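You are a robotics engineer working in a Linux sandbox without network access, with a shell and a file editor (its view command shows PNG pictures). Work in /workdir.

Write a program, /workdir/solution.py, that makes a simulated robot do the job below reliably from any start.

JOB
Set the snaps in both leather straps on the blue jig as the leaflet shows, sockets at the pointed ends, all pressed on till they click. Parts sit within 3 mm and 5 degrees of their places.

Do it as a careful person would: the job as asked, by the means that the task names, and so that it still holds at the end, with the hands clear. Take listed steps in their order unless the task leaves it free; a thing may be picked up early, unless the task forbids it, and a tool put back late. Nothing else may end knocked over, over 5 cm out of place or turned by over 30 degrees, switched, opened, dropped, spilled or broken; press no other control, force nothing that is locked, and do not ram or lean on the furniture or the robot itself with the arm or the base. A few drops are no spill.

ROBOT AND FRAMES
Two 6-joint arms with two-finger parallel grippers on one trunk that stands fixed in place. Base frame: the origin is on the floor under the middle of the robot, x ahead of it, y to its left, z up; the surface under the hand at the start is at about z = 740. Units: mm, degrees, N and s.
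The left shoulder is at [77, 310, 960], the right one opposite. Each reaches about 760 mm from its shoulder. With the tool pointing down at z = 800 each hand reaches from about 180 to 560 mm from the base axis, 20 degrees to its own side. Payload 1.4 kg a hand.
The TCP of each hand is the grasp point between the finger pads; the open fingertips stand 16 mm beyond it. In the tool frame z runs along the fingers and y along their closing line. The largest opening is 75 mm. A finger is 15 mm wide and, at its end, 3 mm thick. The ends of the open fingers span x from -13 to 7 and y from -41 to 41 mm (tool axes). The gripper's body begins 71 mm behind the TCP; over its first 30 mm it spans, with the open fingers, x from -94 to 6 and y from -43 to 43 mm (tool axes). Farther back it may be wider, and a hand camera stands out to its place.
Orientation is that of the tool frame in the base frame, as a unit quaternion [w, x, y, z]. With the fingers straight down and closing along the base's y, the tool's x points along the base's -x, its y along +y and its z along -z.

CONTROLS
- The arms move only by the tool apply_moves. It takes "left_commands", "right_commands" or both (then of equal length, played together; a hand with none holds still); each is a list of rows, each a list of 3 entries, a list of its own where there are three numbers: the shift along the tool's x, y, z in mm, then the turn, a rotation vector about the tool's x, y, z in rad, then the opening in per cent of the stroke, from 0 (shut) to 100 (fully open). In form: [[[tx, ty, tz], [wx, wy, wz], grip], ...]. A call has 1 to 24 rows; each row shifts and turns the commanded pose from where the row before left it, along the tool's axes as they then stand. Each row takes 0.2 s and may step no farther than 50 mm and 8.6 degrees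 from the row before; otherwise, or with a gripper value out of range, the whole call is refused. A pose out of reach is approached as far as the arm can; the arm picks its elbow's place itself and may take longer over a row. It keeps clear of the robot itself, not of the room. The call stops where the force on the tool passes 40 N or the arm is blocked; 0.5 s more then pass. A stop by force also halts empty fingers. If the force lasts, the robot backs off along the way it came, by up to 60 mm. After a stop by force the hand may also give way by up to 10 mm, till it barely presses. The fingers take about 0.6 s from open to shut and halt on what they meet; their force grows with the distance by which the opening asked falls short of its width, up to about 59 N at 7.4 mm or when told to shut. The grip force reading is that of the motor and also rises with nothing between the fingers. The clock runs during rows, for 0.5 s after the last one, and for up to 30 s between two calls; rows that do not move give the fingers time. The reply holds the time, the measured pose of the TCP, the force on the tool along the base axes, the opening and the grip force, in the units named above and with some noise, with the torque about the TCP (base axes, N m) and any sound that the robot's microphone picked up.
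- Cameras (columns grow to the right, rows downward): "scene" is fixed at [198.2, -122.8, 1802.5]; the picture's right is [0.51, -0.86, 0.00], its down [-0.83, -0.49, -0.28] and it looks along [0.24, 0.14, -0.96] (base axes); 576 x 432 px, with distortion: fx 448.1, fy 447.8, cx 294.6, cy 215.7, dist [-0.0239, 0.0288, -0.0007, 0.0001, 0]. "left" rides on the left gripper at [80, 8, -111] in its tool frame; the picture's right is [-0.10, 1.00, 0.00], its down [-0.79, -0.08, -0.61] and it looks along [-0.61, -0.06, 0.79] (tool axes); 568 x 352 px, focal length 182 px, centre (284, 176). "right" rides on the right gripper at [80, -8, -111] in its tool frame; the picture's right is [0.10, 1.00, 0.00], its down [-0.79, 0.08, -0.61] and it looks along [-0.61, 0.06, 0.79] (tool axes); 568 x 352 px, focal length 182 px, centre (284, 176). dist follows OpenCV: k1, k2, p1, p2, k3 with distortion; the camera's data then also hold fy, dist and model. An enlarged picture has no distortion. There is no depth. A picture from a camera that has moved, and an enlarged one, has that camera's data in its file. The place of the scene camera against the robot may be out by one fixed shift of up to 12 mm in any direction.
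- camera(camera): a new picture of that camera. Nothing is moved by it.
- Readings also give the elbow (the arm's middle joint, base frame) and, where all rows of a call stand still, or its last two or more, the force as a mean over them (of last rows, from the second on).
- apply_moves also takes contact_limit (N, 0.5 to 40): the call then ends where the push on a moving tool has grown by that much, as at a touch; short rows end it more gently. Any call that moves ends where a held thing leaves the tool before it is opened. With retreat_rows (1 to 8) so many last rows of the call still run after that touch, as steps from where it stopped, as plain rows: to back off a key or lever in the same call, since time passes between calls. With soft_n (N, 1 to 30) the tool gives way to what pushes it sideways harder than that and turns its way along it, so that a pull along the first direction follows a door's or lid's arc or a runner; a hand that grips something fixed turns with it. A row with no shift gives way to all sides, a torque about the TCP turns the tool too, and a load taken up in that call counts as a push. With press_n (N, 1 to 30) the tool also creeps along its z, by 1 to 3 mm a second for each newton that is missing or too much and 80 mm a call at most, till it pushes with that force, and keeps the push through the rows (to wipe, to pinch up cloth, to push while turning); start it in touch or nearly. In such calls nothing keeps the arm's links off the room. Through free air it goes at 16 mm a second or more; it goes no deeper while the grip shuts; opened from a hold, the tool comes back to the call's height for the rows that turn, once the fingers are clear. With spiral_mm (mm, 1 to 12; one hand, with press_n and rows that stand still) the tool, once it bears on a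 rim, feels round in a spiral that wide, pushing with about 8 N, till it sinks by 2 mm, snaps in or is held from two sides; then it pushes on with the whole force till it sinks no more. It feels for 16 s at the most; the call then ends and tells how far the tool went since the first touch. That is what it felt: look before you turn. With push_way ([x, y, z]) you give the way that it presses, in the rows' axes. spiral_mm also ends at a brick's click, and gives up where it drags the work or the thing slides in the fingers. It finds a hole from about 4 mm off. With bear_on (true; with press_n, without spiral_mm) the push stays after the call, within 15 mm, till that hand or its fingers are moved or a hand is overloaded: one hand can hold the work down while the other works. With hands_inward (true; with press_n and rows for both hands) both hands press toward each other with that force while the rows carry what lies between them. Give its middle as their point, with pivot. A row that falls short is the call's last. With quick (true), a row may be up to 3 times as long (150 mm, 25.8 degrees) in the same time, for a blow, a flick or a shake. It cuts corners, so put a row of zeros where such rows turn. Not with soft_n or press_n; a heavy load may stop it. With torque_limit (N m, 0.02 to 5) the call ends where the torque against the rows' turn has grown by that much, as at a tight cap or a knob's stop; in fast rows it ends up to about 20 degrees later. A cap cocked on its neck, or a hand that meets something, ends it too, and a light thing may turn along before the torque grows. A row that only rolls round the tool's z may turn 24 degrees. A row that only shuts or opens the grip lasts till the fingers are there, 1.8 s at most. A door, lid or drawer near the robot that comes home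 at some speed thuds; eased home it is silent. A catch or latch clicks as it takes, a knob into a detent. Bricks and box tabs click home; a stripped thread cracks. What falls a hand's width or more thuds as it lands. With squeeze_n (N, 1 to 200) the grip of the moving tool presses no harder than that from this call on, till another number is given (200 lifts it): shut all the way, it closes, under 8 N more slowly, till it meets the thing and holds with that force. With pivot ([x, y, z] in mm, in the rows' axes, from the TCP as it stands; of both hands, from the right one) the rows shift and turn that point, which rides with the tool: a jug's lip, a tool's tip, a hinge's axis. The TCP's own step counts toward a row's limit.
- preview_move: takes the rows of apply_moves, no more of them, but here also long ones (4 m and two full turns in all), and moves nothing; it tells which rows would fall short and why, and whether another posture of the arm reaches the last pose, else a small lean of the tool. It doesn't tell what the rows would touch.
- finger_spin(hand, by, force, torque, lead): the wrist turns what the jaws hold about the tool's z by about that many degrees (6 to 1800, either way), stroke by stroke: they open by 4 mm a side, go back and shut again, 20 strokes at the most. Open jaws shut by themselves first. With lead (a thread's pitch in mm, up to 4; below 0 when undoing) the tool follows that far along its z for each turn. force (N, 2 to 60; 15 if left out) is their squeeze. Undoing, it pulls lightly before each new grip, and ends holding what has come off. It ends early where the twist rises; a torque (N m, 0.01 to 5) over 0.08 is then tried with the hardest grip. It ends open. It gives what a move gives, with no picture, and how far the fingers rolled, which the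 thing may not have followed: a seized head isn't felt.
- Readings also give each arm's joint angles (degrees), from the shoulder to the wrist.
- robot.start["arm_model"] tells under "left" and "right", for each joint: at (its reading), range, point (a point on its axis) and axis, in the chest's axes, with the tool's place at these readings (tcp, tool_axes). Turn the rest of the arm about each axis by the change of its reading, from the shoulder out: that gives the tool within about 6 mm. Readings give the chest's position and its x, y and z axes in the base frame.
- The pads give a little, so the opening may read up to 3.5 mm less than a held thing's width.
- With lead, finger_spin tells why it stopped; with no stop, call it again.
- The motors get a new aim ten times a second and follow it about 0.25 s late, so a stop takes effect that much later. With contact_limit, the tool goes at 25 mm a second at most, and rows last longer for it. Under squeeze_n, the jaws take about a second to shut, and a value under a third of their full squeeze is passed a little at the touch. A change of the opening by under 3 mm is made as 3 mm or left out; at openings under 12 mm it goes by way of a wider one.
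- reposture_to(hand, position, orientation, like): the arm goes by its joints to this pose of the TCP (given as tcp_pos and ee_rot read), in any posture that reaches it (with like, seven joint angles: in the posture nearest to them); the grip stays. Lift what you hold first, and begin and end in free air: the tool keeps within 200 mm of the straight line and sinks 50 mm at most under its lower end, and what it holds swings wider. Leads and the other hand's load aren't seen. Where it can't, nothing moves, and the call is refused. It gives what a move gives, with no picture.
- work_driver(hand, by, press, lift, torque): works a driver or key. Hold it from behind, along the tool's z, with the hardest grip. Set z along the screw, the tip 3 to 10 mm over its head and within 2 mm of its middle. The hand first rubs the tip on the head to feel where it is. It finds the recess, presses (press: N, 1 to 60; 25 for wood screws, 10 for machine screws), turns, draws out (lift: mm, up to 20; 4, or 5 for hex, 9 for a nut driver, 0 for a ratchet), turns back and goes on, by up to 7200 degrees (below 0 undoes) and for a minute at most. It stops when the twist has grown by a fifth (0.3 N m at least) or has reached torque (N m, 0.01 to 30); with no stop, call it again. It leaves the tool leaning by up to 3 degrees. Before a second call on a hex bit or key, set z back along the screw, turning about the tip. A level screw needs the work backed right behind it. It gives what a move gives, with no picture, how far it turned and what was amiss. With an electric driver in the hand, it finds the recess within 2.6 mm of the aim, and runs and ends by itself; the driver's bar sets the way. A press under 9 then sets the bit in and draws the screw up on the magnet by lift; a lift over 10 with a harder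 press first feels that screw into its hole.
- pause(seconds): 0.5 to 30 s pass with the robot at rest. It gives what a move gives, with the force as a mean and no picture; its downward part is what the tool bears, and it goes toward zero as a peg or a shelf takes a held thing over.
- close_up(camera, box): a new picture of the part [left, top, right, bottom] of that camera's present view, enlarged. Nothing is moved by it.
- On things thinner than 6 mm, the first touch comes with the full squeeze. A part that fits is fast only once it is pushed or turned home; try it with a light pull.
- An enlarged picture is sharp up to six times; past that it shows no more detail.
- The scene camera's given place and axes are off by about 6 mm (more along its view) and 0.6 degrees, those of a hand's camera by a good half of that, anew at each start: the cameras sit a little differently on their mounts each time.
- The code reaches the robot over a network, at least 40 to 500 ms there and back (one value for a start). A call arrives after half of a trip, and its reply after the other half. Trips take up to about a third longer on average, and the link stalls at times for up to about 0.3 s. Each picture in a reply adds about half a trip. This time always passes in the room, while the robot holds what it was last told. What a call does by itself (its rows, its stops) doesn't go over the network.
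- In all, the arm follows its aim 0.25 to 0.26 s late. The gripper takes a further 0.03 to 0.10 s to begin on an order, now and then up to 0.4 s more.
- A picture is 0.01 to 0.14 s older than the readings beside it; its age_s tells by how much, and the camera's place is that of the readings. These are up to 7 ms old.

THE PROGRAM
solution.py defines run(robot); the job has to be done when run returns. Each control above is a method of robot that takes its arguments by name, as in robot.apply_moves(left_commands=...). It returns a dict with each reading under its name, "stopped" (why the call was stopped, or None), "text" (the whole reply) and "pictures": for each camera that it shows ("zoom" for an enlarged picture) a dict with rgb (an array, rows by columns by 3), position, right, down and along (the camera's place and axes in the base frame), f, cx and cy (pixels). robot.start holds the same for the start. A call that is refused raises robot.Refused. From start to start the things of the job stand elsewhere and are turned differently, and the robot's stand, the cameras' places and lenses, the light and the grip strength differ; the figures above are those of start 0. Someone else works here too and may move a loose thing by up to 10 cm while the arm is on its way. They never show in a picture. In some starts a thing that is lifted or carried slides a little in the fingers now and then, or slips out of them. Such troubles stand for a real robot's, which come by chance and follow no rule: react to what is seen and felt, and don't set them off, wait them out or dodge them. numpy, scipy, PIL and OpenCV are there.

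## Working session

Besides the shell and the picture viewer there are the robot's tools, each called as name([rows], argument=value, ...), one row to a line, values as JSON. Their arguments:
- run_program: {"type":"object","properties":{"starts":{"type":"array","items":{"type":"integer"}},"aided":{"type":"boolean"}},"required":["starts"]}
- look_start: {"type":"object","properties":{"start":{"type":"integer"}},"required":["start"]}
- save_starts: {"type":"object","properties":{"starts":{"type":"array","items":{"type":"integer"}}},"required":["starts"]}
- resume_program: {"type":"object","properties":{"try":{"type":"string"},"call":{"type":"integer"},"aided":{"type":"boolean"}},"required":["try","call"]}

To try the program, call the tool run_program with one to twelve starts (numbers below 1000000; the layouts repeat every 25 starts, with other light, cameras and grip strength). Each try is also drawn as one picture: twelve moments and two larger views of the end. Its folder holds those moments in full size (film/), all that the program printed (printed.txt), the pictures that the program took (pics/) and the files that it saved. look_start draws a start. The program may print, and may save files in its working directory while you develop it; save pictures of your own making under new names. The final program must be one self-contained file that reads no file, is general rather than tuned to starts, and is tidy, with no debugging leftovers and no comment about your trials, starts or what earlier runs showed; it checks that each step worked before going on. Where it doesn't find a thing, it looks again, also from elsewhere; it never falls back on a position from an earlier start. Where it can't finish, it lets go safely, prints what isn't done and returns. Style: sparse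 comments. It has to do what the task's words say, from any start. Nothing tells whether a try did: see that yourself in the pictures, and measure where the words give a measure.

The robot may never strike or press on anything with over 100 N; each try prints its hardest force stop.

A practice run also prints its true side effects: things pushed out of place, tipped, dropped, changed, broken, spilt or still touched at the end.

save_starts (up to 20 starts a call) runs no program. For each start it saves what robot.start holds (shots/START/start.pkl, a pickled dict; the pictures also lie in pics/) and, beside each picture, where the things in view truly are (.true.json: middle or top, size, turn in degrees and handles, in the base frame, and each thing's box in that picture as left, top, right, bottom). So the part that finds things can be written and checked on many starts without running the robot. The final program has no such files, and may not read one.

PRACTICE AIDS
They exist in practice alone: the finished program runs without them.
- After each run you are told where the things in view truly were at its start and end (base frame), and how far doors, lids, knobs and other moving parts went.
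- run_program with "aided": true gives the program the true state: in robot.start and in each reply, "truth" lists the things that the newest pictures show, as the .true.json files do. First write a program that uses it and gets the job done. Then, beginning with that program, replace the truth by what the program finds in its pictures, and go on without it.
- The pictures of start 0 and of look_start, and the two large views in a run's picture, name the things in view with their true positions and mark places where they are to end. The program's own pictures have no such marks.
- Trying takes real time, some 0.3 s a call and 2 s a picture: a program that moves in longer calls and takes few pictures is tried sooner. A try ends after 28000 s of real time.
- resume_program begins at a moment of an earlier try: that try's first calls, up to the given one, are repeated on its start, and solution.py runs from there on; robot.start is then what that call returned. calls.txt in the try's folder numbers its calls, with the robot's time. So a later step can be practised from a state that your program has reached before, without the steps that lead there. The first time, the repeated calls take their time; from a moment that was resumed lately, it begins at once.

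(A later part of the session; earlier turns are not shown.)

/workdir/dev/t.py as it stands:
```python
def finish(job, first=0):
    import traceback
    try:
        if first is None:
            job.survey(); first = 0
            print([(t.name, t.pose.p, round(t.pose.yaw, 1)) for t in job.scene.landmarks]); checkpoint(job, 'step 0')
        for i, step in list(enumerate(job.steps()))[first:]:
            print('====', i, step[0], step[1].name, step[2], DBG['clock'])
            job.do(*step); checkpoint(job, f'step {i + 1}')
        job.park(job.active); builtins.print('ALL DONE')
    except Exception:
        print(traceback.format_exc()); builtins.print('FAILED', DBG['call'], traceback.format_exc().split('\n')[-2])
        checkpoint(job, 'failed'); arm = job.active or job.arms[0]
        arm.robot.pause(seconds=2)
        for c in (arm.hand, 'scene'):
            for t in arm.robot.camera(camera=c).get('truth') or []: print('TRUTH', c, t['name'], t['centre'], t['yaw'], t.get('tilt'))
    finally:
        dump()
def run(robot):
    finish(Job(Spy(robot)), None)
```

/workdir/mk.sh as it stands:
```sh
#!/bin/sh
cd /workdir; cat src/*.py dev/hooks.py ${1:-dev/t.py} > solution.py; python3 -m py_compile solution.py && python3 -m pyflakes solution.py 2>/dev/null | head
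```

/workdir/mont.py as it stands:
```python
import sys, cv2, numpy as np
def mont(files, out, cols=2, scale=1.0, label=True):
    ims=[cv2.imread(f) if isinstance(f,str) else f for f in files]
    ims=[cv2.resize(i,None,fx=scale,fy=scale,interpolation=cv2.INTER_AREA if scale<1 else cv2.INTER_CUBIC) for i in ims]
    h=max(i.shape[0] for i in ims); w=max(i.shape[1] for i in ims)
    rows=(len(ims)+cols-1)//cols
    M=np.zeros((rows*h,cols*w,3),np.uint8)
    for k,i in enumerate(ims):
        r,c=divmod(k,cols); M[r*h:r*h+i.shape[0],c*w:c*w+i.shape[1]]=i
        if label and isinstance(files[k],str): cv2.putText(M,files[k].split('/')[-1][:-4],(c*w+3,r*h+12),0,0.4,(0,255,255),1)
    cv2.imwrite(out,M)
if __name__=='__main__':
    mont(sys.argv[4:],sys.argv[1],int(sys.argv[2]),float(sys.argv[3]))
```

```bash
cd /workdir && cat src/f_scene.py
```

```text
# ---------------------------------------------------------------- what is where

class Scene:
    def __init__(self, robot):
        self.belief = Belief()
        self.arms = [Arm(robot, hand, self.belief) for hand in ('left', 'right')]
        self.jig, self.rack, self.boards, self.parts, self.straps = None, None, [], [], {}

    @property
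    def landmarks(self):
        return list(self.belief.origin)

    @property
    def loose(self):
        return [*self.parts, *self.straps.values()]

    def at_rest(self, but=None):
        return [thing for thing in dict.fromkeys(self.landmarks + self.loose) if thing is not but and thing.base not in self.arms and not thing.astray]

    def obstacles(self, but=None):
        boxes = [(thing.pose, *block) for thing in self.at_rest(but) for block in thing.shape.blocks]
        return Obstacles(boxes + [(self.rack, *block) for block in RACK if self.rack])

    def floor(self, X):
        """The point under X on the table or on a flat thing."""
        levels = [TABLE]
        for thing in self.at_rest():
            at = thing.pose.inv(X)[:2]
            sunk = POCKET_DEPTH * (thing is self.jig and norm(POCKETS[:, :2] - at, axis=1).min() < 7)
            levels += [thing.pose.p[2] + high[2] - sunk for low, high in thing.shape.blocks
                       if isinstance(thing.shape, Slab) and all(low[:2] < at) and all(at < high[:2])]
        return vec(X[0], X[1], max(levels))

    def screens(self, thing, pose=None):
        """Bodies that may hide some of a thing's edges."""
        pose = pose or thing.pose
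        return [(pose * other.local)(other.shape.corners) if other.base is thing else other.corners
                for other in self.loose if other is not thing and not other.astray and other.pose.p[2] > pose.p[2] - 1]

    def edges(self, thing):
        if thing.shape is not JIG:
            return thing.shape.edges
        caps = [part.local.p for part in self.parts if part.base is thing]
        return np.vstack([JIG.edges, *(moved(FILLED_POCKET if any(norm(cap - at) < 9 for cap in caps) else POCKET, Pose(at)) for at in POCKETS)])

    def fit(self, arm, picture, thing, start=None):
        doubt = self.belief.doubt(arm, thing)
        return fit_edges(picture, self.edges(thing), thing.pose, doubt, self.screens(thing, start), start, 2 if start else 0)

    def search(self, arm, picture, thing, radius, count):
        """Fits of a flat thing wherever its colours show within radius of its expected place."""
        shape, expected = thing.shape, thing.pose
        reverse = flat((shape.outline[:, 0].min() + shape.outline[:, 0].max(), 0, 0), 180)
        for guess in islice(sweep(picture, shape, expected.p[2], expected.p, radius), count):
            doubt = self.belief.doubt(arm, Thing(shape, guess)) + Belief.RESTING + Belief.ADRIFT
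            fits = [fit_edges(picture, self.edges(thing), start, doubt, self.screens(thing, start), slack=8)
                    for start in (guess, guess * reverse) if shape is not BOARD or abs(wrap(start.yaw - expected.yaw)) <= 90]
            yield max(fits, key=lambda fit: fit.share)

    def adopt(self, arm, picture, thing, fit):
        self.belief.learn(arm, thing, fit.pose, fit.doubt)
        picture.pose = arm.pose * arm.mount

    def register(self, arm, picture, thing, care):
        """Fits a landmark: 'seek' also looks for it elsewhere, 'track' trusts that it is in place, 'aside' takes a clear fit only."""
        fit = self.fit(arm, picture, thing)
        if care == 'seek' and fit.share < .7:
            for found in self.search(arm, picture, thing, 130, 2):
                if found.share > max(fit.share + .1, .55):
                    way = thing.pose.twist_to(found.pose)
                    if way @ np.linalg.solve(self.belief.doubt(arm, thing), way) > 60:
                        self.belief.unsettle(thing)
                    fit = self.fit(arm, picture, thing, found.pose)
                    break
        if fit.share < (.7 if care == 'aside' else .45) and not (care == 'track' and fit.bulk > .65):
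            return False
        self.adopt(arm, picture, thing, fit)
        return True

    def look(self, arm, needed=None, care='track'):
        """A wide picture, by which the arm finds its true pose against the landmarks in view; None if the needed one is not there."""
        picture = arm.picture()
        self.belief.age(arm)
        picture.pose = arm.pose * arm.mount
        if needed and not self.register(arm, picture, needed, care):
            return None
        for rank, thing in enumerate(sorted(self.landmarks, key=lambda thing: norm(thing.pose.p - arm.pose.p))):
            if thing is not needed and thing.shape.height > 5 and (rank == 0 or norm((thing.pose.p - arm.pose.p)[:2]) < 220):
                self.register(arm, picture, thing, 'seek' if rank == 0 and not needed else 'aside')
        return picture

    def discover(self, arm, picture, shape, around, radius, least=.7):
        """Landmarks of this shape that the picture shows and that are not yet known."""
        for found in self.search(arm, picture, Thing(shape, Pose(around)), radius, 3):
            if found.share > least and all(norm(found.pose.p - known.pose.p) > 105 for known in self.landmarks if known.shape is shape):
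                thing = Thing(shape, flat((*found.pose.p[:2], around[2]), found.pose.yaw))
                self.belief.add_landmark(thing)
                self.adopt(arm, picture, thing, self.fit(arm, picture, thing, found.pose))
                yield thing

    def close_up(self, arm, X):
        return arm.picture(np.clip(norm(X - (arm.pose * arm.mount).p) / 36, 1.5, 6), X + 4 * UP)

    def match(self, picture, part, poses, reach, hidden=()):
        """For each of these poses of a part: how well the picture shows it so within reach, and where at that level."""
        level = poses[0].p[2]
        free = picture.without([*hidden, *(other.corners for other in self.loose if other is not part and other.pose.p[2] > level + 5 and not other.astray)])
        matches = [match_shape(picture, part.shape.edges(pose.inv(picture.pose.p)), pose, reach, free) for pose in poses]
        return [(score, Pose(picture.on_level(uv, pose.p[2]), pose.R)) for (uv, score), pose in zip(matches, poses)]

    def update(self, picture, part, reach=4.):
        """Brings a part's place up to date, on its base or in the fingers."""
        (score, pose), = self.match(picture, part, [part.pose], reach)
        if score < .15:
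            if part.base not in self.arms:
                part.lose()
            raise Setback(f'the {part.name} is not where it was')
        part.put(pose, part.base)

    def measure(self, picture, part, depth, tilt=0.):
        """Also finds a part's distance, which its size tells, and its tilt, given how doubtful they are. Tells how well it fits."""
        held = part.base in self.arms
        if held:
            turns = range(-50, 51, 10)
            poses = [part.pose.turned(part.base.pose.R[:, 1], deg, part.pose(.6 * part.shape.height * UP)) for deg in turns]
            best = np.argmax([score * (.9 if deg else 1) for deg, (score, _) in zip(turns, self.match(picture, part, poses, 6))])
            part.put(poses[best], part.base)
            tilt += 4 * bool(turns[best])
        before = part.pose
        self.update(picture, part, 9)
        sight = unit(part.pose.p - picture.pose.p)
        slide = norm(np.cross(before.p - part.pose.p, sight))
        edges = part.shape.edges(part.pose.inv(picture.pose.p))
        edges[:, :3] *= GLARE
        if slide > 1.2 and held or depth > 2:
            depths = np.arange(-12, 12.1, 1.5)
            start = before.p + np.cross(sight, np.cross(part.pose.p - before.p, sight))
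            scores = np.array([match_shape(picture, edges, Pose(start + d * sight, before.R), 1)[1] for d in depths])
            weights = np.maximum(scores - .8 * scores.max(), 0) + 1e-9
            part.put(Pose(start + sight * (weights @ depths) / weights.sum(), before.R), part.base)
        slide, across = slide * held, picture.pose.R[:, 0]
        turning = np.outer(across, across) if held else np.eye(3) - np.outer(before.R[:, 2], before.R[:, 2])
        doubt = spread(.3, .2) + block_diag(np.outer(sight, sight) * (depth + slide) ** 2, turning * np.radians(tilt + slide) ** 2)
        fit = fit_edges(picture, edges, part.pose, doubt, slack=.6)
        if fit.bulk > .55:
            part.put(fit.pose, part.base)
        return fit.bulk

    def identify(self, pictures, part, ground, reach, tilts=None):
        """Takes a part to lie near a point in the way that the pictures show best; tells whether it is there."""
        shape, hidden = part.shape, self.lookalikes(part)
        tilts = tilts or {np.clip(tilt + more, 0, 180) for tilt in shape.tilts for more in (-15, 0, 15)} | {30}

        def best(turns, ground, reach):
            views = [self.match(picture, part, [shape.resting(R, ground) for R in turns], reach, hidden) for picture in pictures]
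            scores = np.mean([[score for score, _ in view] for view in views], 0)
            odds = [(1.5 if tilt < 45 else 1) * (1.06 if round(tilt) in shape.tilts else 1) for tilt in map(tipped, turns)]
            i = np.argmax((scores - .1) * odds)
            return scores[i], views[-1][i][1]

        score, pose = best(tumbles(tilts, 18), ground, reach)
        score, pose = best([pose.R @ R for R in tumbles((0, 5, 10), 4)], vec(*pose(shape.middle)[:2], ground[2]), 2 + 2 * len(pictures))
        red, _, blue = np.median(sample(pictures[-1].rgb, pictures[-1].pixel(pose(shape.corners * [.7, .7, 1]))), 0) + 8
        print(' identify %.2f' % score, pose.p, '%.0f %.2f' % (tipped(pose.R), blue / red))
        if score < (.26 if tipped(pose.R) < 45 else .2) or blue > 1.25 * red:
            return False
        part.put(pose)
        return True

    def lookalikes(self, part):
        return [other.corners for other in self.parts if other is not part and (part.shape is CAP or other.shape is not CAP)]

    def glimpses(self, arm, part, around):
        """Points within some 60 mm on which a lost part may lie, the likeliest first."""
        shape, picture, matches = part.shape, arm.picture(2., around), []
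        for x, y in product((-40, 0, 40), repeat=2):
            poses = [shape.resting(R, self.floor(around + (x, y, 0))) for R in tumbles(shape.tilts, 40)]
            matches += self.match(picture, part, poses, 21, self.lookalikes(part))
        spots = ranked((score, pose(shape.middle)) for score, pose in matches if score > .17)
        while spots:
            print(' glimpse', spots[0])
            uv = picture.pixel(spots[0])
            spots = [spot for spot in spots if norm(picture.pixel(spot) - uv) > 16 * picture.scale(spot)]
            grounds = [self.floor(picture.on_level(uv, level + shape.middle[2])) for level in TABLE + np.arange(20, -1, -4)]
            yield min(grounds, key=lambda ground: norm(picture.pixel(ground + shape.middle) - uv))

    def retrieve(self, arm, picture, strap):
        """Looks for a lost strap, which may lie on other things, and makes it a landmark again."""
        shape, last, fits = strap.shape, strap.pose, []
        for level in TABLE + LEATHER + vec(0, RAILS, 26):
            guess = Thing(shape, flat((*last.p[:2], level), last.yaw))
            doubt = self.belief.doubt(arm, guess) + Belief.ADRIFT + Belief.LEANING
            for start in [guess.pose, *(found.pose for found in self.search(arm, picture, guess, 160, 2))]:
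                fit = fit_edges(picture, shape.edges, start, doubt, self.screens(strap, start), slack=5)
                if all(norm(fit.pose.p - other.pose.p) > 20 for other in self.straps.values() if other is not strap):
                    fits.append(fit)
        best = max(fits, key=lambda fit: fit.share + fit.bulk, default=None)
        print(' retrieve', best and (best.share, best.bulk, best.pose(STRAP_ENDS).ravel(), tipped(best.pose.R)))
        if not best or best.share < .45:
            return False
        level = abs(best.pose(STRAP_ENDS)[:, 2] - TABLE - LEATHER).max() < 5
        strap.put(flat((*best.pose.p[:2], TABLE + LEATHER), best.pose.yaw) if level else best.pose)
        self.belief.add_landmark(strap, level)
        self.adopt(arm, picture, strap, self.fit(arm, picture, strap, best.pose))
        return True

    def fit_held(self, arm, picture):
        """Brings a strap's place in the fingers up to date."""
        strap, pivot = arm.load, arm.pose([0, 0, 14])
        along, across, up = strap.pose.R.T
        carry = carried(strap.pose.p - pivot) @ block_diag(strap.pose.R, strap.pose.R)
        fit = fit_edges(picture, strap.shape.edges, strap.pose, carry @ spread((1.5, .6, .6), (1, 1.2, .6)) @ carry.T)
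        if fit.share < .6:
            doubt = carry @ spread((5, 1, 2), (3, 4, 2)) @ carry.T
            starts = [strap.pose.turned(up, yaw, pivot).turned(across, pitch, pivot) + slide * along
                      for yaw, pitch, slide in product((-4, -2, 0, 2, 4), (-8, 0, 8), (-7, 0, 7))]
            best = max((fit_edges(picture, strap.shape.edges, start, doubt, slack=3) for start in starts), key=lambda fit: fit.share + fit.bulk)
            fit = best if best.share + best.bulk > fit.share + fit.bulk + .15 else fit
        if fit.share > .3:
            strap.put(fit.pose, arm)
        return fit.share > .3

    def stock(self, arm, board):
        """How yellow a board's parts are, and which of them stands where on it."""
        picture = arm.picture(2., board.pose.p + PEDESTAL * UP)
        layouts = []
        for way in (1, -1):
            places = [(shape, board.pose * Pose((way * x, way * y, PEDESTAL)))
                      for x, top in zip(STANDS, (SOCKET, STUD) * 2) for shape, y in ((CAP, -26), (top, 26))]
            score = sum(match_shape(picture, shape.edges(place.inv(picture.pose.p)), place, 1.5)[1] for shape, place in places)
            layouts.append((score, places))
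        places = max(layouts, key=lambda layout: layout[0])[1]
        on_parts = picture.free > picture.without([place(shape.corners) for shape, place in places])
        level = np.log(picture.rgb[on_parts] + 8)
        return np.median(level[:, 1] - level[:, 2]), [Thing(shape, place, board) for shape, place in places]
```

```bash
cd /workdir && cat src/h_parts.py
```

```text
# ---------------------------------------------------------------- caps, sockets and studs

# Opening before and after the grip, height of the fingertips over the part's foot, squeeze, height of the way in over its seat.
Grip = namedtuple('Grip', 'wide shut height squeeze mouth')
POST_HEIGHT = 6.6
GRIPS = {CAP: Grip(24, 3.3, 6.8, 30, POCKET_DEPTH), SOCKET: Grip(33, 17, 2.4, 200, POST_HEIGHT), STUD: Grip(26, 9.5, 4.1, 200, POST_HEIGHT)}
ACROSS = Grip(31, 18, 1, 30, 0)
LEANS = range(-44, 49, 4)
FINGERTIPS = vec([-6, 0, 16], [7, 0, 16])
# The camera judges distance least well, so after a miss the aim is varied along its view.
STRAYS = 0, 0, .9, -.9, 1.7, -1.7


def grip_pose(arm, shape, foot, lean):
    toward = arm.outward(foot)
    R = attitude(toward, lean)
    corner = foot + GRIPS[shape].height * UP - heading(toward) * np.clip(6.5 - lean / 7, 1.5, 5)
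    return Pose(corner - R @ [6.5, 0, 16], R)


def cross_grip(part, toward, lean, lift):
    """The hand across the widest place of a part that lies anyhow, with the fingertips at least lift above what it lies on."""
    R = attitude(toward, lean)
    tool = Pose(part.pose(part.shape.middle) - R @ [.5 + lean / 10, 0, 12], R)
    return tool + max(part.corners[:, 2].min() + lift - tool(FINGERTIPS)[:, 2].min(), 0) * UP


def place_pose(arm, foot):
    held = arm.load.local
    R = about(2, arm.outward(foot) - bearing(held.R[1]) + 90) @ held.R.T
    return Pose(foot - R @ held.p, R)


def lean_for(arm, shape, *feet):
    """The least lean that leaves the arm room at all these places, most at the last; infinite if it does not reach them."""
    for lean in range(10, 39, 2):
        tools = [grip_pose(arm, shape, foot + 12 * UP, lean) for foot in feet]
        want = min(5 + 3.2 * (38 - lean), 50)
        if min(map(arm.room, tools)) > min(want, 15) and arm.linkage.solve(tools[-1])[1] > want:
            return lean
    return np.inf


class Setter(Worker):
    def find_part(self, part):
        """Searches around the place where a part was lost, and makes sure from a second side."""
        scene, last = self.scene, part.pose.p
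        tiles = sorted((last + (x, y, 0) for x, y in product(range(-200, 201, 100), repeat=2)), key=lambda X: norm(X - last))
        for X, vantage in [*product(tiles[:1], VANTAGES[:1] + VANTAGES[2:4]), *product(tiles[1:], VANTAGES[:1])]:
            if not 170 < X[0] < 780:
                continue
            arm = self.handy(X)
            arm.grip = ACROSS.wide
            self.overlook(arm, scene.floor(X), *vantage)
            scene.look(arm)
            for ground in islice(scene.glimpses(arm, part, scene.floor(X)), 4):
                first = scene.close_up(arm, ground)
                if scene.identify([first], part, ground, 10):
                    ground = scene.floor(part.pose(part.shape.middle))
                    part.lose()
                    self.searches += 1
                    self.overlook(arm, ground, 10, 110, (50, -50, 25, -25)[self.searches % 4])
                    scene.look(arm)
                    if scene.identify([first, scene.close_up(arm, ground)], part, ground, 10):
                        return
        raise Trouble(f'the {part.name} is lost')

    def fetch(self, part, seat):
        """Picks a part up, if possible with a hand that also reaches its seat; one that has fallen over or lies cramped is set down anew."""
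        shape, grip, obstacles = part.shape, GRIPS[part.shape], self.scene.obstacles(part)
        foot = lambda: part.pose(grip.height * UP) - grip.height * UP
        for feet in ((foot(), self.scene.jig.pose(seat)), (foot(),)) if tipped(part.pose.R) < (25 if shape is CAP else 14) else ():
            lean, _, arm = min((lean_for(arm, shape, *feet), arm.distance(feet[-1]), arm) for arm in self.arms)
            tool = lambda: grip_pose(arm, shape, foot(), lean)
            if lean < np.inf and (part.base or obstacles.clearance(tool()(skin(grip.wide))) > 0):
                return self.pick(arm, part, grip, tool)
        plans, points, axis = [], skin(ACROSS.wide), part.pose.R[:, 2]
        for toward, lean, lift in product(bearing(axis) + np.arange(0, 360, 15), LEANS[1:-2], (1, 3, 5)):
            tool = cross_grip(part, toward, lean, lift)
            skew = abs(tool.R[:, 1] @ axis)
            for arm in self.arms if skew < .4 else ():
                room = min(arm.room(tool), arm.room(tool + 45 * UP))
                gap = obstacles.clearance(tool(points)) if room > 3 else -np.inf
                if gap > -1:
                    tilt = min(tipped(attitude(0, last) @ tool.R.T @ part.pose.R) for last in LEANS)
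                    merit = min(room, 20) / 8 + min(gap, 3) - max(tilt, 20) / 6 - abs(lean - 10) / 40 - 12 * skew - lift / 2
                    plans.append((merit, (arm, toward, lean, lift)))
        if not plans:
            raise Trouble(f'the {part.name} is out of reach')
        arm, *way = ranked(plans)[0]
        print('across', arm.hand, way, tipped(part.pose.R))
        self.pick(arm, part, ACROSS, lambda: cross_grip(part, *way))
        self.put_down(arm, seat)

    def pick(self, arm, part, grip, tool):
        scene, base = self.scene, part.base
        print('pick', part.name, arm.hand, tipped(-tool().R))
        arm.grip = grip.wide
        self.hover(arm, base, lambda: tool() + 40 * UP)
        scene.update(scene.close_up(arm, part.pose.p), part, 5 if base else 9)
        arm.settle(tool() + 14 * UP, 2.5)
        self.check(arm, base)
        if scene.measure(scene.close_up(arm, part.pose.p), part, *((1, 0) if base else (2.5, 3))) < .45:
            part.lose()
            raise Setback(f'the {part.name} does not stand as it did')
        for lift in (0, 1.2, 2.4):
            self.close_in(arm, base, lambda: tool() + lift * UP, (1.4, 1.4, 1))
            print(' at', arm.pose.p - tool().p)
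            arm.set_grip(0, squeeze_n=grip.squeeze)
            print(' shut', arm.opening)
            shut = arm.opening
            if abs(shut - grip.shut) < 2 or grip is ACROSS and shut > 2:
                break
            arm.set_grip(grip.wide)
            if shut < grip.shut or lift > 2:
                part.lose()
                raise Setback(f'the {part.name} does not sit in the fingers')
        scene.look(arm, base)
        axis, closing = part.pose.R[:, 2], arm.pose.R[:, 1]
        arm.hold(part, part.pose.turned(unit(np.cross(closing, axis)), np.degrees(np.arcsin(axis @ closing)), part.pose(grip.height * UP)))
        scene.update(scene.close_up(arm, part.pose.p), part, 6)
        print(' held', part.local.p)
        arm.shift(14 * UP, pace=.4)

    def release(self, arm, pose, base):
        part, arm.load = arm.load, None
        part.put(pose, base)
        arm.set_grip(max(arm.opening, GRIPS[part.shape].shut) + 11)
        arm.shift(20 * UP)

    def landing(self, arm, seat):
        """The hand's pose in which its part, as upright as can be, touches a free place of the table in reach of the hand for its seat."""
        part, jig, obstacles, points = arm.load, self.scene.jig, self.scene.obstacles(), skin(arm.opening + 11)
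        setter, spots = self.nearest(jig.pose(seat)), []
        for spot in vec(*product(range(250, 561, 20), range(-300, 301, 25), [TABLE])):
            free = obstacles.clearance([spot + 5 * UP])
            if free > 20 and lean_for(setter, part.shape, spot, jig.pose(seat)) < np.inf:
                spots.append((min(free, 45) - norm(spot - jig.pose.p) / 8 - max(setter.distance(spot) - 400, 0) / 6, spot))
        for lean in sorted(LEANS, key=lambda lean: tipped(attitude(0, lean) @ part.local.R)):
            for turn, spot in product((0, 45, -45, 90, -90), ranked(spots)):
                tool = part.shape.resting(attitude(arm.outward(spot) + turn, lean) @ part.local.R, spot) * part.local.inv
                lift = max(TABLE - tool(points)[:, 2].min(), 0)
                if lift < 4 and min(arm.room(tool), arm.room(tool + 50 * UP)) > 10 and obstacles.clearance(tool(points)) > 12:
                    print('landing', spot, turn, lean, lift, tipped(tool.R @ part.local.R))
                    return tool + lift * UP
        raise Trouble(f'there is no place to set the {part.name} down')

    def put_down(self, arm, seat):
        part, goal = arm.load, self.landing(arm, seat)
        self.hover(arm, None, lambda: goal + 45 * UP)
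        self.close_in(arm, None, lambda: arm.over(goal, 7), 3, deg=1.5)
        arm.dip(12)
        print(' on table', arm.pose.p - goal.p)
        self.release(arm, part.pose, None)
        part.lose()

    def can_set(self, arm, seat):
        """Whether the part is held so that this hand can set it."""
        foot = self.scene.jig.pose(seat)
        tool = place_pose(arm, foot)
        lean = np.degrees(np.arctan2(tool.R[:, 2] @ heading(arm.outward(foot)), -tool.R[2, 2]))
        return 0 < lean < 43 and arm.room(tool) > 2 and tool(FINGERTIPS)[:, 2].min() > foot[2]

    def land(self, arm, seat, stray, height):
        """Lets the part down through the mouth of its pocket or post, aiming for this height over the seat; gives the seat as seen."""
        scene, jig, part = self.scene, self.scene.jig, arm.load
        target = Thing(MOUTH if part.shape is CAP else POST, jig.pose * Pose(seat), jig)
        lead = stray * heading(arm.outward(target.pose.p)) + (GRIPS[part.shape].mouth - .6) * UP

        def closer():
            picture = scene.close_up(arm, part.pose.p - 6 * UP)
            scene.measure(picture, part, 1.5, 1.5)
            if not self.can_set(arm, seat):
                raise Setback(f'the {part.name} has turned in the fingers')
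            (score, pose), = scene.match(picture, target, [jig.pose * Pose(seat)], 4)
            print(' target', score, jig.pose.inv(pose.p) - seat)
            if score > .2:
                target.put(pose, jig)

        self.close_in(arm, jig, lambda: arm.over(place_pose(arm, target.pose.p + lead), 9), .5, closer, slack=1.5)
        print(' over', jig.pose.inv(part.pose.p) - target.local.p)
        arm.dip(part.pose.p[2] - target.pose.p[2] - height)
        print(' down', jig.pose.inv(part.pose.p) - target.local.p)
        return target.local.p

    def offset(self, arm, seat):
        """Where the part is seen to be from its seat."""
        scene, part = self.scene, arm.load
        self.check(arm, scene.jig)
        scene.measure(scene.close_up(arm, part.pose.p), part, 0, 2)
        off = scene.jig.pose.inv(part.pose.p) - seat
        print(' SEEN', part.name, arm.hand, about(2, -arm.outward(arm.pose.p)) @ scene.jig.pose.R @ off, 'lean %.0f' % tipped(-arm.pose.R))
        return off

    def in_pocket(self, cap, seat):
        jig = self.scene.jig
        off = jig.pose.inv(cap.pose.p) - seat
        print(' lies', off, tipped(cap.pose.R))
        if norm(off[:2]) > 2 or off[2] > 1.5 or tipped(cap.pose.R) > 7:
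            return False
        cap.put(jig.pose * Pose(seat), jig)
        return True

    def seat_cap(self, arm, seat):
        scene, cap = self.scene, arm.load
        for tries, stray in enumerate(STRAYS):
            off = self.offset(arm, self.land(arm, seat, stray, -5))
            if off[2] < 1.8 + .2 * tries and norm(off[:2]) < 3:
                break
            arm.shift((12 - off[2]) * UP)
        else:
            raise Setback(f'the {cap.name} misses its pocket')
        self.release(arm, scene.jig.pose * Pose(seat), None)
        cap.lose()
        self.check(arm, scene.jig)
        ground = scene.jig.pose(seat)
        if not (scene.identify([scene.close_up(arm, ground)], cap, ground, 5, (0, 15)) and self.in_pocket(cap, seat)):
            raise Setback(f'the {cap.name} does not lie in its pocket')

    def press(self, arm, seat):
        """Pushes harder and harder till the part clicks; stops early if it does not go down its post."""
        top, foot = arm.load, self.scene.jig.pose(seat)
        rest, outward = arm.joints_for(arm.pose + (foot - top.pose.p)), heading(arm.outward(foot))
        for force, most in ((3, np.inf), (7, 5.2), (11, 3.)):
            arm.push(rest, -UP, (force - 2, force, force))
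            print('  press', force, arm.clicks, top.pose.p - foot)
            if top.pose.p[2] - foot[2] > most:
                return
        # The post now holds the part, and a push along the fingers spares the wrist.
        way = outward * np.clip(arm.pose.R[:, 2] @ outward - .17, 0, .27) - UP
        for force in (18, 24, 29, 33):
            if not arm.clicks:
                arm.push(rest, way, 8 + (force - 8) * vec(.3, .6, .85, 1, 1, 1, 1, .6, .3, 0))
                print('  press', force, arm.clicks, top.pose.p - foot)

    def seat_top(self, arm, seat):
        jig, top = self.scene.jig, arm.load
        for stray in STRAYS:
            post = self.land(arm, seat, stray, 1.5)
            arm.clicks = 0
            self.press(arm, post)
            arm.relax()
            if arm.clicks:
                return self.release(arm, jig.pose * Pose(post), jig)
            arm.shift((15 - self.offset(arm, post)[2]) * UP, pace=.4)
        raise Setback(f'the {top.name} has not clicked')

    def set_part(self, part, seat):
        jig, reason, failures = self.scene.jig, f'the {part.name} does not get to stand upright', 0
        for _ in range(16):
            try:
                if part.astray:
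                    self.find_part(part)
                    if part.shape is CAP and self.in_pocket(part, seat):
                        return
                if part.base is jig:
                    return
                if part.base not in self.arms:
                    failures = 0
                    self.fetch(part, seat)
                elif failures > 1 or not self.can_set(part.base, seat):
                    self.put_down(part.base, seat)
                else:
                    arm = part.base
                    self.hover(arm, jig, lambda: place_pose(arm, jig.pose(seat) + 40 * UP))
                    (self.seat_cap if part.shape is CAP else self.seat_top)(arm, seat)
            except Setback as setback:
                print('SETBACK', setback)
                reason, failures = setback, failures + 1
        raise Trouble(reason)
```

```bash
cd /workdir && cat src/i_straps.py
```

```text
# ---------------------------------------------------------------- the straps

PINCH_OPENING, EDGE_OPENING, TIGHT_OPENING = 24., 52., 41.
# A way to hold a strap: the tool's pose in the strap's frame, and how the strap is tipped when it is set down.
Hold = namedtuple('Hold', 'arm tool opening tilt')


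def pinch(along, flip, lean, cant):
    """In a strap's frame, on its rails: the open hand with one finger under the near edge and one above."""
    R = attitude(flip, lean, cant * np.cos(np.radians(flip)))
    up = R[:, 1] * np.sign(R[2, 1])
    lowest = min((R @ [x, 0, 16])[2] for x in (-5, 7)) - up[2] * (PINCH_OPENING / 2 + 3)
    p = vec(along - (R @ [0, 0, 10])[0], 0, 3 - RAILS - LEATHER - lowest)
    p[1] = ((vec(along, -16, -LEATHER) - p) @ up + PINCH_OPENING / 2 - 2) / up[1]
    return Pose(p, R)


def edge_grip(along, flip, lean):
    """In a strap's frame, on the table: the fingertips on either side of it."""
    R = attitude(flip, lean)
    return Pose(vec(along, 0, -LEATHER) - R @ [6 * np.sign(lean), 0, 16], R)


class Layer(Setter):
    def pinches(self, strap):
        obstacles, points, plans = self.scene.obstacles(strap), skin(PINCH_OPENING), []
        for along, flip, lean, cant in product((-95, -40, -20, 0, 20, 35, 88), (0, 180), range(-20, 31, 10), (45, 50, 55)):
            tool = pinch(along, flip, lean, cant)
            for arm in self.arms:
                room = arm.linkage.room(strap.pose * tool)
                if room > 5:
                    merit = min(room / 3, obstacles.clearance((strap.pose * tool)(points)), 7) - abs(along) / 100 - abs(lean) / 50
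                    plans.append((merit, Hold(arm, tool, PINCH_OPENING, cant - 90)))
        return ranked(plans)

    def edge_holds(self, place, tilts=(0, -4, 4, -8, 8)):
        """Holds by the edges in which a hand reaches a place, best first."""
        plans = []
        for along, flip, lean, tilt in product((-64, -20, 0, 15, 64), (0, 180), range(-20, 36, 5), tilts):
            tool = edge_grip(along, flip, lean)
            for arm in self.arms:
                pose = place * Pose(15 * UP, about(0, tilt)) * tool
                room, stretch = arm.linkage.room(pose), arm.linkage.solve(pose)[1]
                if room > 5:
                    cost = abs(along + 10 * np.cos(np.radians(flip))) / 30 + abs(lean - 8) / 12 + abs(tilt) / 4
                    plans.append((min(room, 15) / 3 + min(stretch, 50) / 9 - cost, Hold(arm, tool, EDGE_OPENING, tilt)))
        return ranked(plans)

    def possible(self, hold, place, obstacles, room=12, gap=15):
        tool = place * hold.tool
        return min(hold.arm.linkage.room(tool + lift * UP) for lift in (0, 50)) > room and obstacles.clearance(tool(skin(hold.opening))) > gap

    def stopover(self, strap, firsts, seconds):
        """One of the first holds and a free place on the table to which it brings the strap for one of the second."""
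        obstacles, body = self.scene.obstacles(strap), vec(*product(np.linspace(-125, 108, 16), (-16, 16), [0]))
        places = [flat((x, y, TABLE + LEATHER), yaw) for x, y, yaw in product(range(240, 481, 20), range(-280, 281, 35), range(0, 360, 15))]
        places = [place for place in places if place(body)[:, 0].min() > 215 and obstacles.clearance(place(body)) > 28]
        for first, second in product(firsts[:40:4], seconds[:24:4]):
            holds = first._replace(tool=first.tool + RAILS * UP * (first.opening == PINCH_OPENING)), second
            for place in ranked((min(hold.arm.linkage.room(place * hold.tool + 25 * UP) for hold in holds), place) for place in places)[:30]:
                if all(self.possible(hold, place, obstacles) for hold in holds):
                    return first, place
        raise Trouble(f'there is no way to bring the {strap.name} to the jig')

    def plan(self, strap, seat):
        """How to take a strap from where it lies, and where to set it down for another hold if that one does not serve."""
        scene = self.scene
        obstacles, layings = scene.obstacles(strap), self.edge_holds(scene.jig.pose * seat)
        if norm(strap.pose.p - scene.rack([0, 32, 0])) < 110 and strap.pose(STRAP_ENDS)[:, 2].min() > TABLE + RAILS:
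            return self.stopover(strap, self.pinches(strap), layings)

        def usable(holds):
            opened = (hold._replace(opening=opening) for opening in (EDGE_OPENING, TIGHT_OPENING) for hold in holds)
            return (hold for hold in opened if self.possible(hold, strap.pose + 4 * UP, obstacles, 6, 1))

        for hold in usable(layings):
            return hold, None
        return self.stopover(strap, list(usable(self.edge_holds(strap.pose, [0]))), layings)

    def find_strap(self, strap):
        scene, last = self.scene, strap.pose.p
        for shift, vantage in [*product([0], VANTAGES), *product(120 * vec(*map(heading, range(0, 360, 90))), VANTAGES[1:2])]:
            ground = scene.floor(last + shift)
            arm = self.handy(ground)
            self.overlook(arm, ground, *vantage)
            if scene.retrieve(arm, scene.look(arm), strap):
                return
        raise Trouble(f'the {strap.name} is lost')

    def take_from_rails(self, strap, hold):
        arm = hold.arm
        arm.grip = PINCH_OPENING
        back = vec(0, -np.cos(np.radians(hold.tilt)), -np.sin(np.radians(hold.tilt)))
        goal = lambda standoff=0: strap.pose * (hold.tool + back * standoff)
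        self.hover(arm, strap, lambda: goal(40) + 35 * UP)
        for standoff in (32, 16):
            self.close_in(arm, strap, lambda: goal(standoff), 2, deg=2)
        self.close_in(arm, strap, goal, 1.5, deg=2)
        print('pinch at', arm.pose.p - goal().p, np.degrees(goal().twist_to(arm.pose)[3:]))
        arm.grip = 0
        arm.send([arm.aim + k * (8 * UP - 2 * strap.pose.R[:, 1]) for k in (.3, .6, 1, 1.3, 1.6)], squeeze_n=200)
        arm.set_grip(0)
        print('pinched', arm.opening)
        if not 1.2 < arm.opening < 6:
            arm.set_grip(PINCH_OPENING)
            arm.shift(strap.pose.R @ back * 30)
            raise Setback(f'the {strap.name} is not between the fingers')
        edge = hold.tool.p + back * ((vec(0, -16, -LEATHER / 2) - hold.tool.p) @ back)
        arm.hold(strap, arm.pose * hold.tool.inv * Pose((0, *edge[1:]), about(0, hold.tilt)) * Pose((0, 16, LEATHER / 2)))
        arm.rise(arm.pose.p[2] + 30)

    def take_by_edges(self, strap, hold):
        scene, arm = self.scene, hold.arm
        arm.grip = hold.opening
        goal = lambda: strap.pose * hold.tool
        self.hover(arm, strap, lambda: goal() + 70 * UP)
        self.close_in(arm, strap, lambda: goal() + 25 * UP, 3, deg=1.5)
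        self.close_in(arm, strap, lambda: arm.over(goal(), 6), 1.5, deg=.8, slack=2)
        arm.dip(10)
        self.check(arm, strap)
        print('edge at', strap.pose.inv(arm.pose.p) - hold.tool.p, np.degrees(goal().twist_to(arm.pose)[3:]))
        arm.set_grip(0, squeeze_n=200)
        if abs(arm.opening - 30.5) > 3:
            arm.set_grip(hold.opening)
            raise Setback(f'the {strap.name} is not between the fingers')
        scene.look(arm, strap)
        arm.hold(strap, strap.pose)
        before = strap.local
        arm.shift(14 * UP, pace=.4)
        arm.rise(arm.pose.p[2] + 30)
        seen = scene.fit_held(arm, arm.picture())
        print('edge grip', arm.opening, seen, (before.inv * strap.local).p, np.degrees(unspin((before.inv * strap.local).R)))

    def put_on_table(self, hold, place):
        arm, strap = hold.arm, hold.arm.load
        pinched, far = hold.opening == PINCH_OPENING, Pose((0, 16, -LEATHER))
        goal = place * far * Pose(R=about(0, hold.tilt)) * far.inv * strap.local.inv
        arm.rise(CARRY + 15)
        self.hover(arm, None, lambda: goal + 55 * UP)
        arm.settle(arm.over(goal, 12), 4, deg=(4, 1.5, 3))
        arm.dip(20)
        print('on table', arm.pose.p - goal.p)
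        arm.load = None
        strap.put(place)
        strap.lose()
        arm.set_grip(16 if pinched else hold.opening)
        away = -place.R[:, 1] * pinched
        arm.send([arm.aim + (away * d + h * UP) for d, h in ((8, 6), (16, 11), (24, 16), (32, 22), (40, 32), (45, 60))])

    def lay(self, hold, seat):
        scene, jig, arm, strap = self.scene, self.scene.jig, hold.arm, hold.arm.load
        goal = lambda height: jig.pose * seat * Pose((POST_HEIGHT + LEATHER + height) * UP, about(0, hold.tilt)) * strap.local.inv
        heights = lambda: (jig.pose * seat).inv(strap.pose(STRAP_ENDS))[:, 2]
        scene.fit_held(arm, self.hover(arm, jig, lambda: goal(45)))
        self.close_in(arm, jig, lambda: goal(18), 2.5, deg=(2, 1, 1))
        for stray in STRAYS:
            lead = stray * heading(arm.outward(arm.pose.p))
            self.close_in(arm, jig, lambda: arm.over(goal(0) + lead, 6), .65, deg=(2, .7, .4), slack=2)
            print(' strap over', (jig.pose * seat).inv(strap.pose(STRAP_ENDS)).ravel())
            arm.dip(heights().mean() - 4)
            arm.shift(-6 * UP, free=False, pace=.4)
            self.check(arm, jig)
            print(' STRAP down', (jig.pose * seat).inv(strap.pose(STRAP_ENDS)).ravel())
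            if heights().max() < 7.5:
                break
            arm.shift((16 - heights().min()) * UP)
        else:
            raise Setback(f'the {strap.name} misses its posts')
        arm.load = None
        strap.put(jig.pose * seat, jig)
        arm.set_grip(40)
        arm.shift(25 * UP)
        if not self.lies_on(arm, strap):
            strap.lose()
            raise Setback(f'the {strap.name} does not lie on its posts')

    def lies_on(self, arm, strap):
        """Whether the strap is seen where it is taken to lie on the jig."""
        for vantage in (None, *VANTAGES[:4]):
            if vantage:
                self.overlook(arm, strap.pose.p, *vantage)
            picture = self.scene.look(arm, self.scene.jig)
            if picture:
                fit = fit_edges(picture, strap.shape.edges, strap.pose, spread((3, 3, .3), (.1, .1, 1)))
                print('LIES', fit.share, fit.bulk, ((strap.pose.inv * fit.pose)(STRAP_ENDS) - STRAP_ENDS).ravel())
                if fit.bulk > .6 and norm(fit.pose(STRAP_ENDS) - strap.pose(STRAP_ENDS), axis=1).max() < 3:
                    return True
        return False

    def set_strap(self, strap, seat):
        scene, reason, failures = self.scene, f'the {strap.name} does not get to the jig', 0
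        for _ in range(14):
            try:
                if strap.astray:
                    self.find_strap(strap)
                    if norm((scene.jig.pose * seat).inv(strap.pose(STRAP_ENDS)) - STRAP_ENDS, axis=1).max() < 3:
                        scene.belief.forget(strap)
                        return strap.put(scene.jig.pose * seat, scene.jig)
                if strap.base is None:
                    hold, place = self.plan(strap, seat)
                    print('plan', hold.arm.hand, hold.opening, hold.tilt, hold.tool.p, place and (place.p, place.yaw))
                    (self.take_from_rails if hold.opening == PINCH_OPENING else self.take_by_edges)(strap, hold)
                    failures = 0
                elif failures > 1 and not place:
                    hold, place = self.stopover(strap, [hold._replace(tilt=0)], self.edge_holds(scene.jig.pose * seat))
                if not place:
                    return self.lay(hold, seat)
                self.put_on_table(hold, place)
            except Setback as setback:
                print('SETBACK', setback)
                reason, failures = setback, failures + 1
        raise Trouble(reason)
```

```bash
cd /workdir && cp -r src tmp/src_v5 && ./mk.sh && cat dev/lib.py dev/show.py dev/ed.py && df -h /workdir | tail -1 && du -sh runs
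```

```text
import sys,pickle,glob,json,time; sys.path.insert(0,'/workdir')
from mont import mont
for _f in sorted(glob.glob('/workdir/src/*.py')): exec(compile(open(_f).read(),_f,'exec'))
np.set_printoptions(precision=2,suppress=True,linewidth=200)
def overlay(pic,items,scale=2,gamma=.7):
    im=cv2.resize((255*(np.clip(pic.rgb[...,::-1],0,255)/255.)**gamma).astype(np.uint8),None,fx=scale,fy=scale,interpolation=cv2.INTER_CUBIC)
    for uv,col in items:
        for u in np.atleast_2d(uv):
            if abs(u).max()<3000: cv2.circle(im,tuple(int(round(((x+.5)*scale-.5)*16)) for x in u),12,col,-1,cv2.LINE_AA,4)
    return im
def reading(S,h):
    w,x,y,z=S[h+'_ee_rot']; return Pose(S[h+'_tcp_pos'],Rotation.from_quat([x,y,z,w]).as_matrix())
_PF={}
def picfile(run,call):
    if run not in _PF:
        calls=[int(l.split()[0]) for l in open(run+'/calls.txt') if l.split() and l.split()[-1] in ('camera','close_up')]
        files=sorted([f for f in glob.glob(run+'/pics/*.png') if int(f.split('/')[-1].split('_')[0])>0],key=lambda f:int(f.split('/')[-1].split('_')[0]))
        _PF[run]=dict(zip(calls[::-1],files[::-1]))
    return _PF[run][call]
def loadpic(run,call,pose,screens=()):
    f=picfile(run,call)
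    c=json.load(open(f[:-4]+'.json')); c['rgb']=cv2.imread(f)[...,::-1].copy(); return Picture(c,pose,screens)
def plot(series,name='tmp/a.png',W=1700,H=190):
    ims=[]
    for title,curves in series:
        im=np.full((H,W,3),255,np.uint8); X=np.concatenate([c[0] for c in curves]); Y=np.concatenate([c[1] for c in curves])
        x0,x1,y0,y1=X.min(),X.max(),min(Y.min(),0),max(Y.max(),0); f=lambda x,y:(int(40+(x-x0)/(x1-x0+1e-9)*(W-50)),int(H-10-(y-y0)/(y1-y0+1e-9)*(H-20)))
        cv2.line(im,f(x0,0),f(x1,0),(160,160,160))
        for y in (y0,y1): cv2.putText(im,'%.2f'%y,(0,f(x0,y)[1]+4),0,.38,(0,0,0))
        for x in np.linspace(x0,x1,11): cv2.putText(im,'%.0f'%x,(f(x,0)[0]-8,H-1),0,.35,(0,0,0))
        for (x,y,*st),col in zip(curves,((200,0,0),(0,0,220),(0,150,0),(150,0,150))):
            P=[f(a,b) for a,b in zip(x,y)]
            if not st: cv2.polylines(im,[np.array(P,np.int32)],False,col,1,cv2.LINE_AA)
            for p in P: cv2.circle(im,p,2,col,-1)
        cv2.putText(im,title,(60,14),0,.45,(0,0,0)); ims.append(im)
    cv2.imwrite(name,np.vstack(ims))
def residuals(pic,pose,edges,screens=(),scale=3,gamma=.7,reach=3):
    X,uv,ac,st=pic.project(pose,edges); k=sample(pic.without(screens),uv,0)>0; uv,ac,st=uv[k],ac[k],st[k]
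    gap,cl=nearest_edges(pic,uv,ac,st,reach); ok=(abs(gap)<.8)&(cl>.4)
    im=overlay(pic,[(uv[ok],(0,255,0)),(uv[~ok&(cl>.4)],(0,0,255)),(uv[cl<=.4],(255,0,255))],scale,gamma)
    for u,g,a,c in zip(uv,gap,ac,cl):
        if c>.4: cv2.line(im,tuple(((u+.5)*scale-.5).round().astype(int).tolist()),tuple(((u+g*a*3+.5)*scale-.5).round().astype(int).tolist()),(0,255,255),1)
    return im
_LOG={}
def runlog(run):
    if run not in _LOG: _LOG[run]=pickle.load(open(run+'/log.pkl','rb'))
    return _LOG[run]
def camjson(run,call): return camera_pose(json.load(open(picfile(run,call)[:-4]+'.json')))
def view(run,call,thing='jig'):
    """picture in the thing's frame, from the nearest logged fit"""
    D=runlog(run); v=min((v for v in D['views'] if v['thing']==thing and not v.get('held')),key=lambda v:abs(v['call']-call))
    read=Pose(*v['read']); rm=read.inv*camjson(run,v['call']); now=camjson(run,call)*rm.inv
    tool=(read*Pose(*v['rel'])).inv*now
    return loadpic(run,call,tool*Pose(*v['mount']),[tool(b) for b in gripper(v['w'])])
STRAP_SCREENS=[Pose((0,y,3.8))(STRAPS[m].corners) for m,y in ROWS.items()]
import sys; sys.path.insert(0,'/workdir/dev')
exec(open('/workdir/dev/lib.py').read())
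run='runs/'+sys.argv[1]; cols=int(sys.argv[2]); sc=float(sys.argv[3]); ims=[]
for c in sys.argv[4:]:
    im=cv2.imread(picfile(run,int(c))); im=(255*(im/255.)**.8).astype(np.uint8); cv2.putText(im,c,(3,14),0,.5,(0,255,255)); ims.append(im)
mont(ims,'tmp/a.png',cols,sc)
def sub(path, old, new):
    path='/workdir/'+path; s=open(path).read(); assert s.count(old)==1, (path, s.count(old), old); open(path,'w').write(s.replace(old,new))
def between(path, a, b, new):
    path='/workdir/'+path; s=open(path).read(); i=s.index(a); j=s.index(b,i) if b else len(s); open(path,'w').write(s[:i]+new+s[j:])
/dev/vda        252G  4.1G   78G   6% /
2.4G	runs
```

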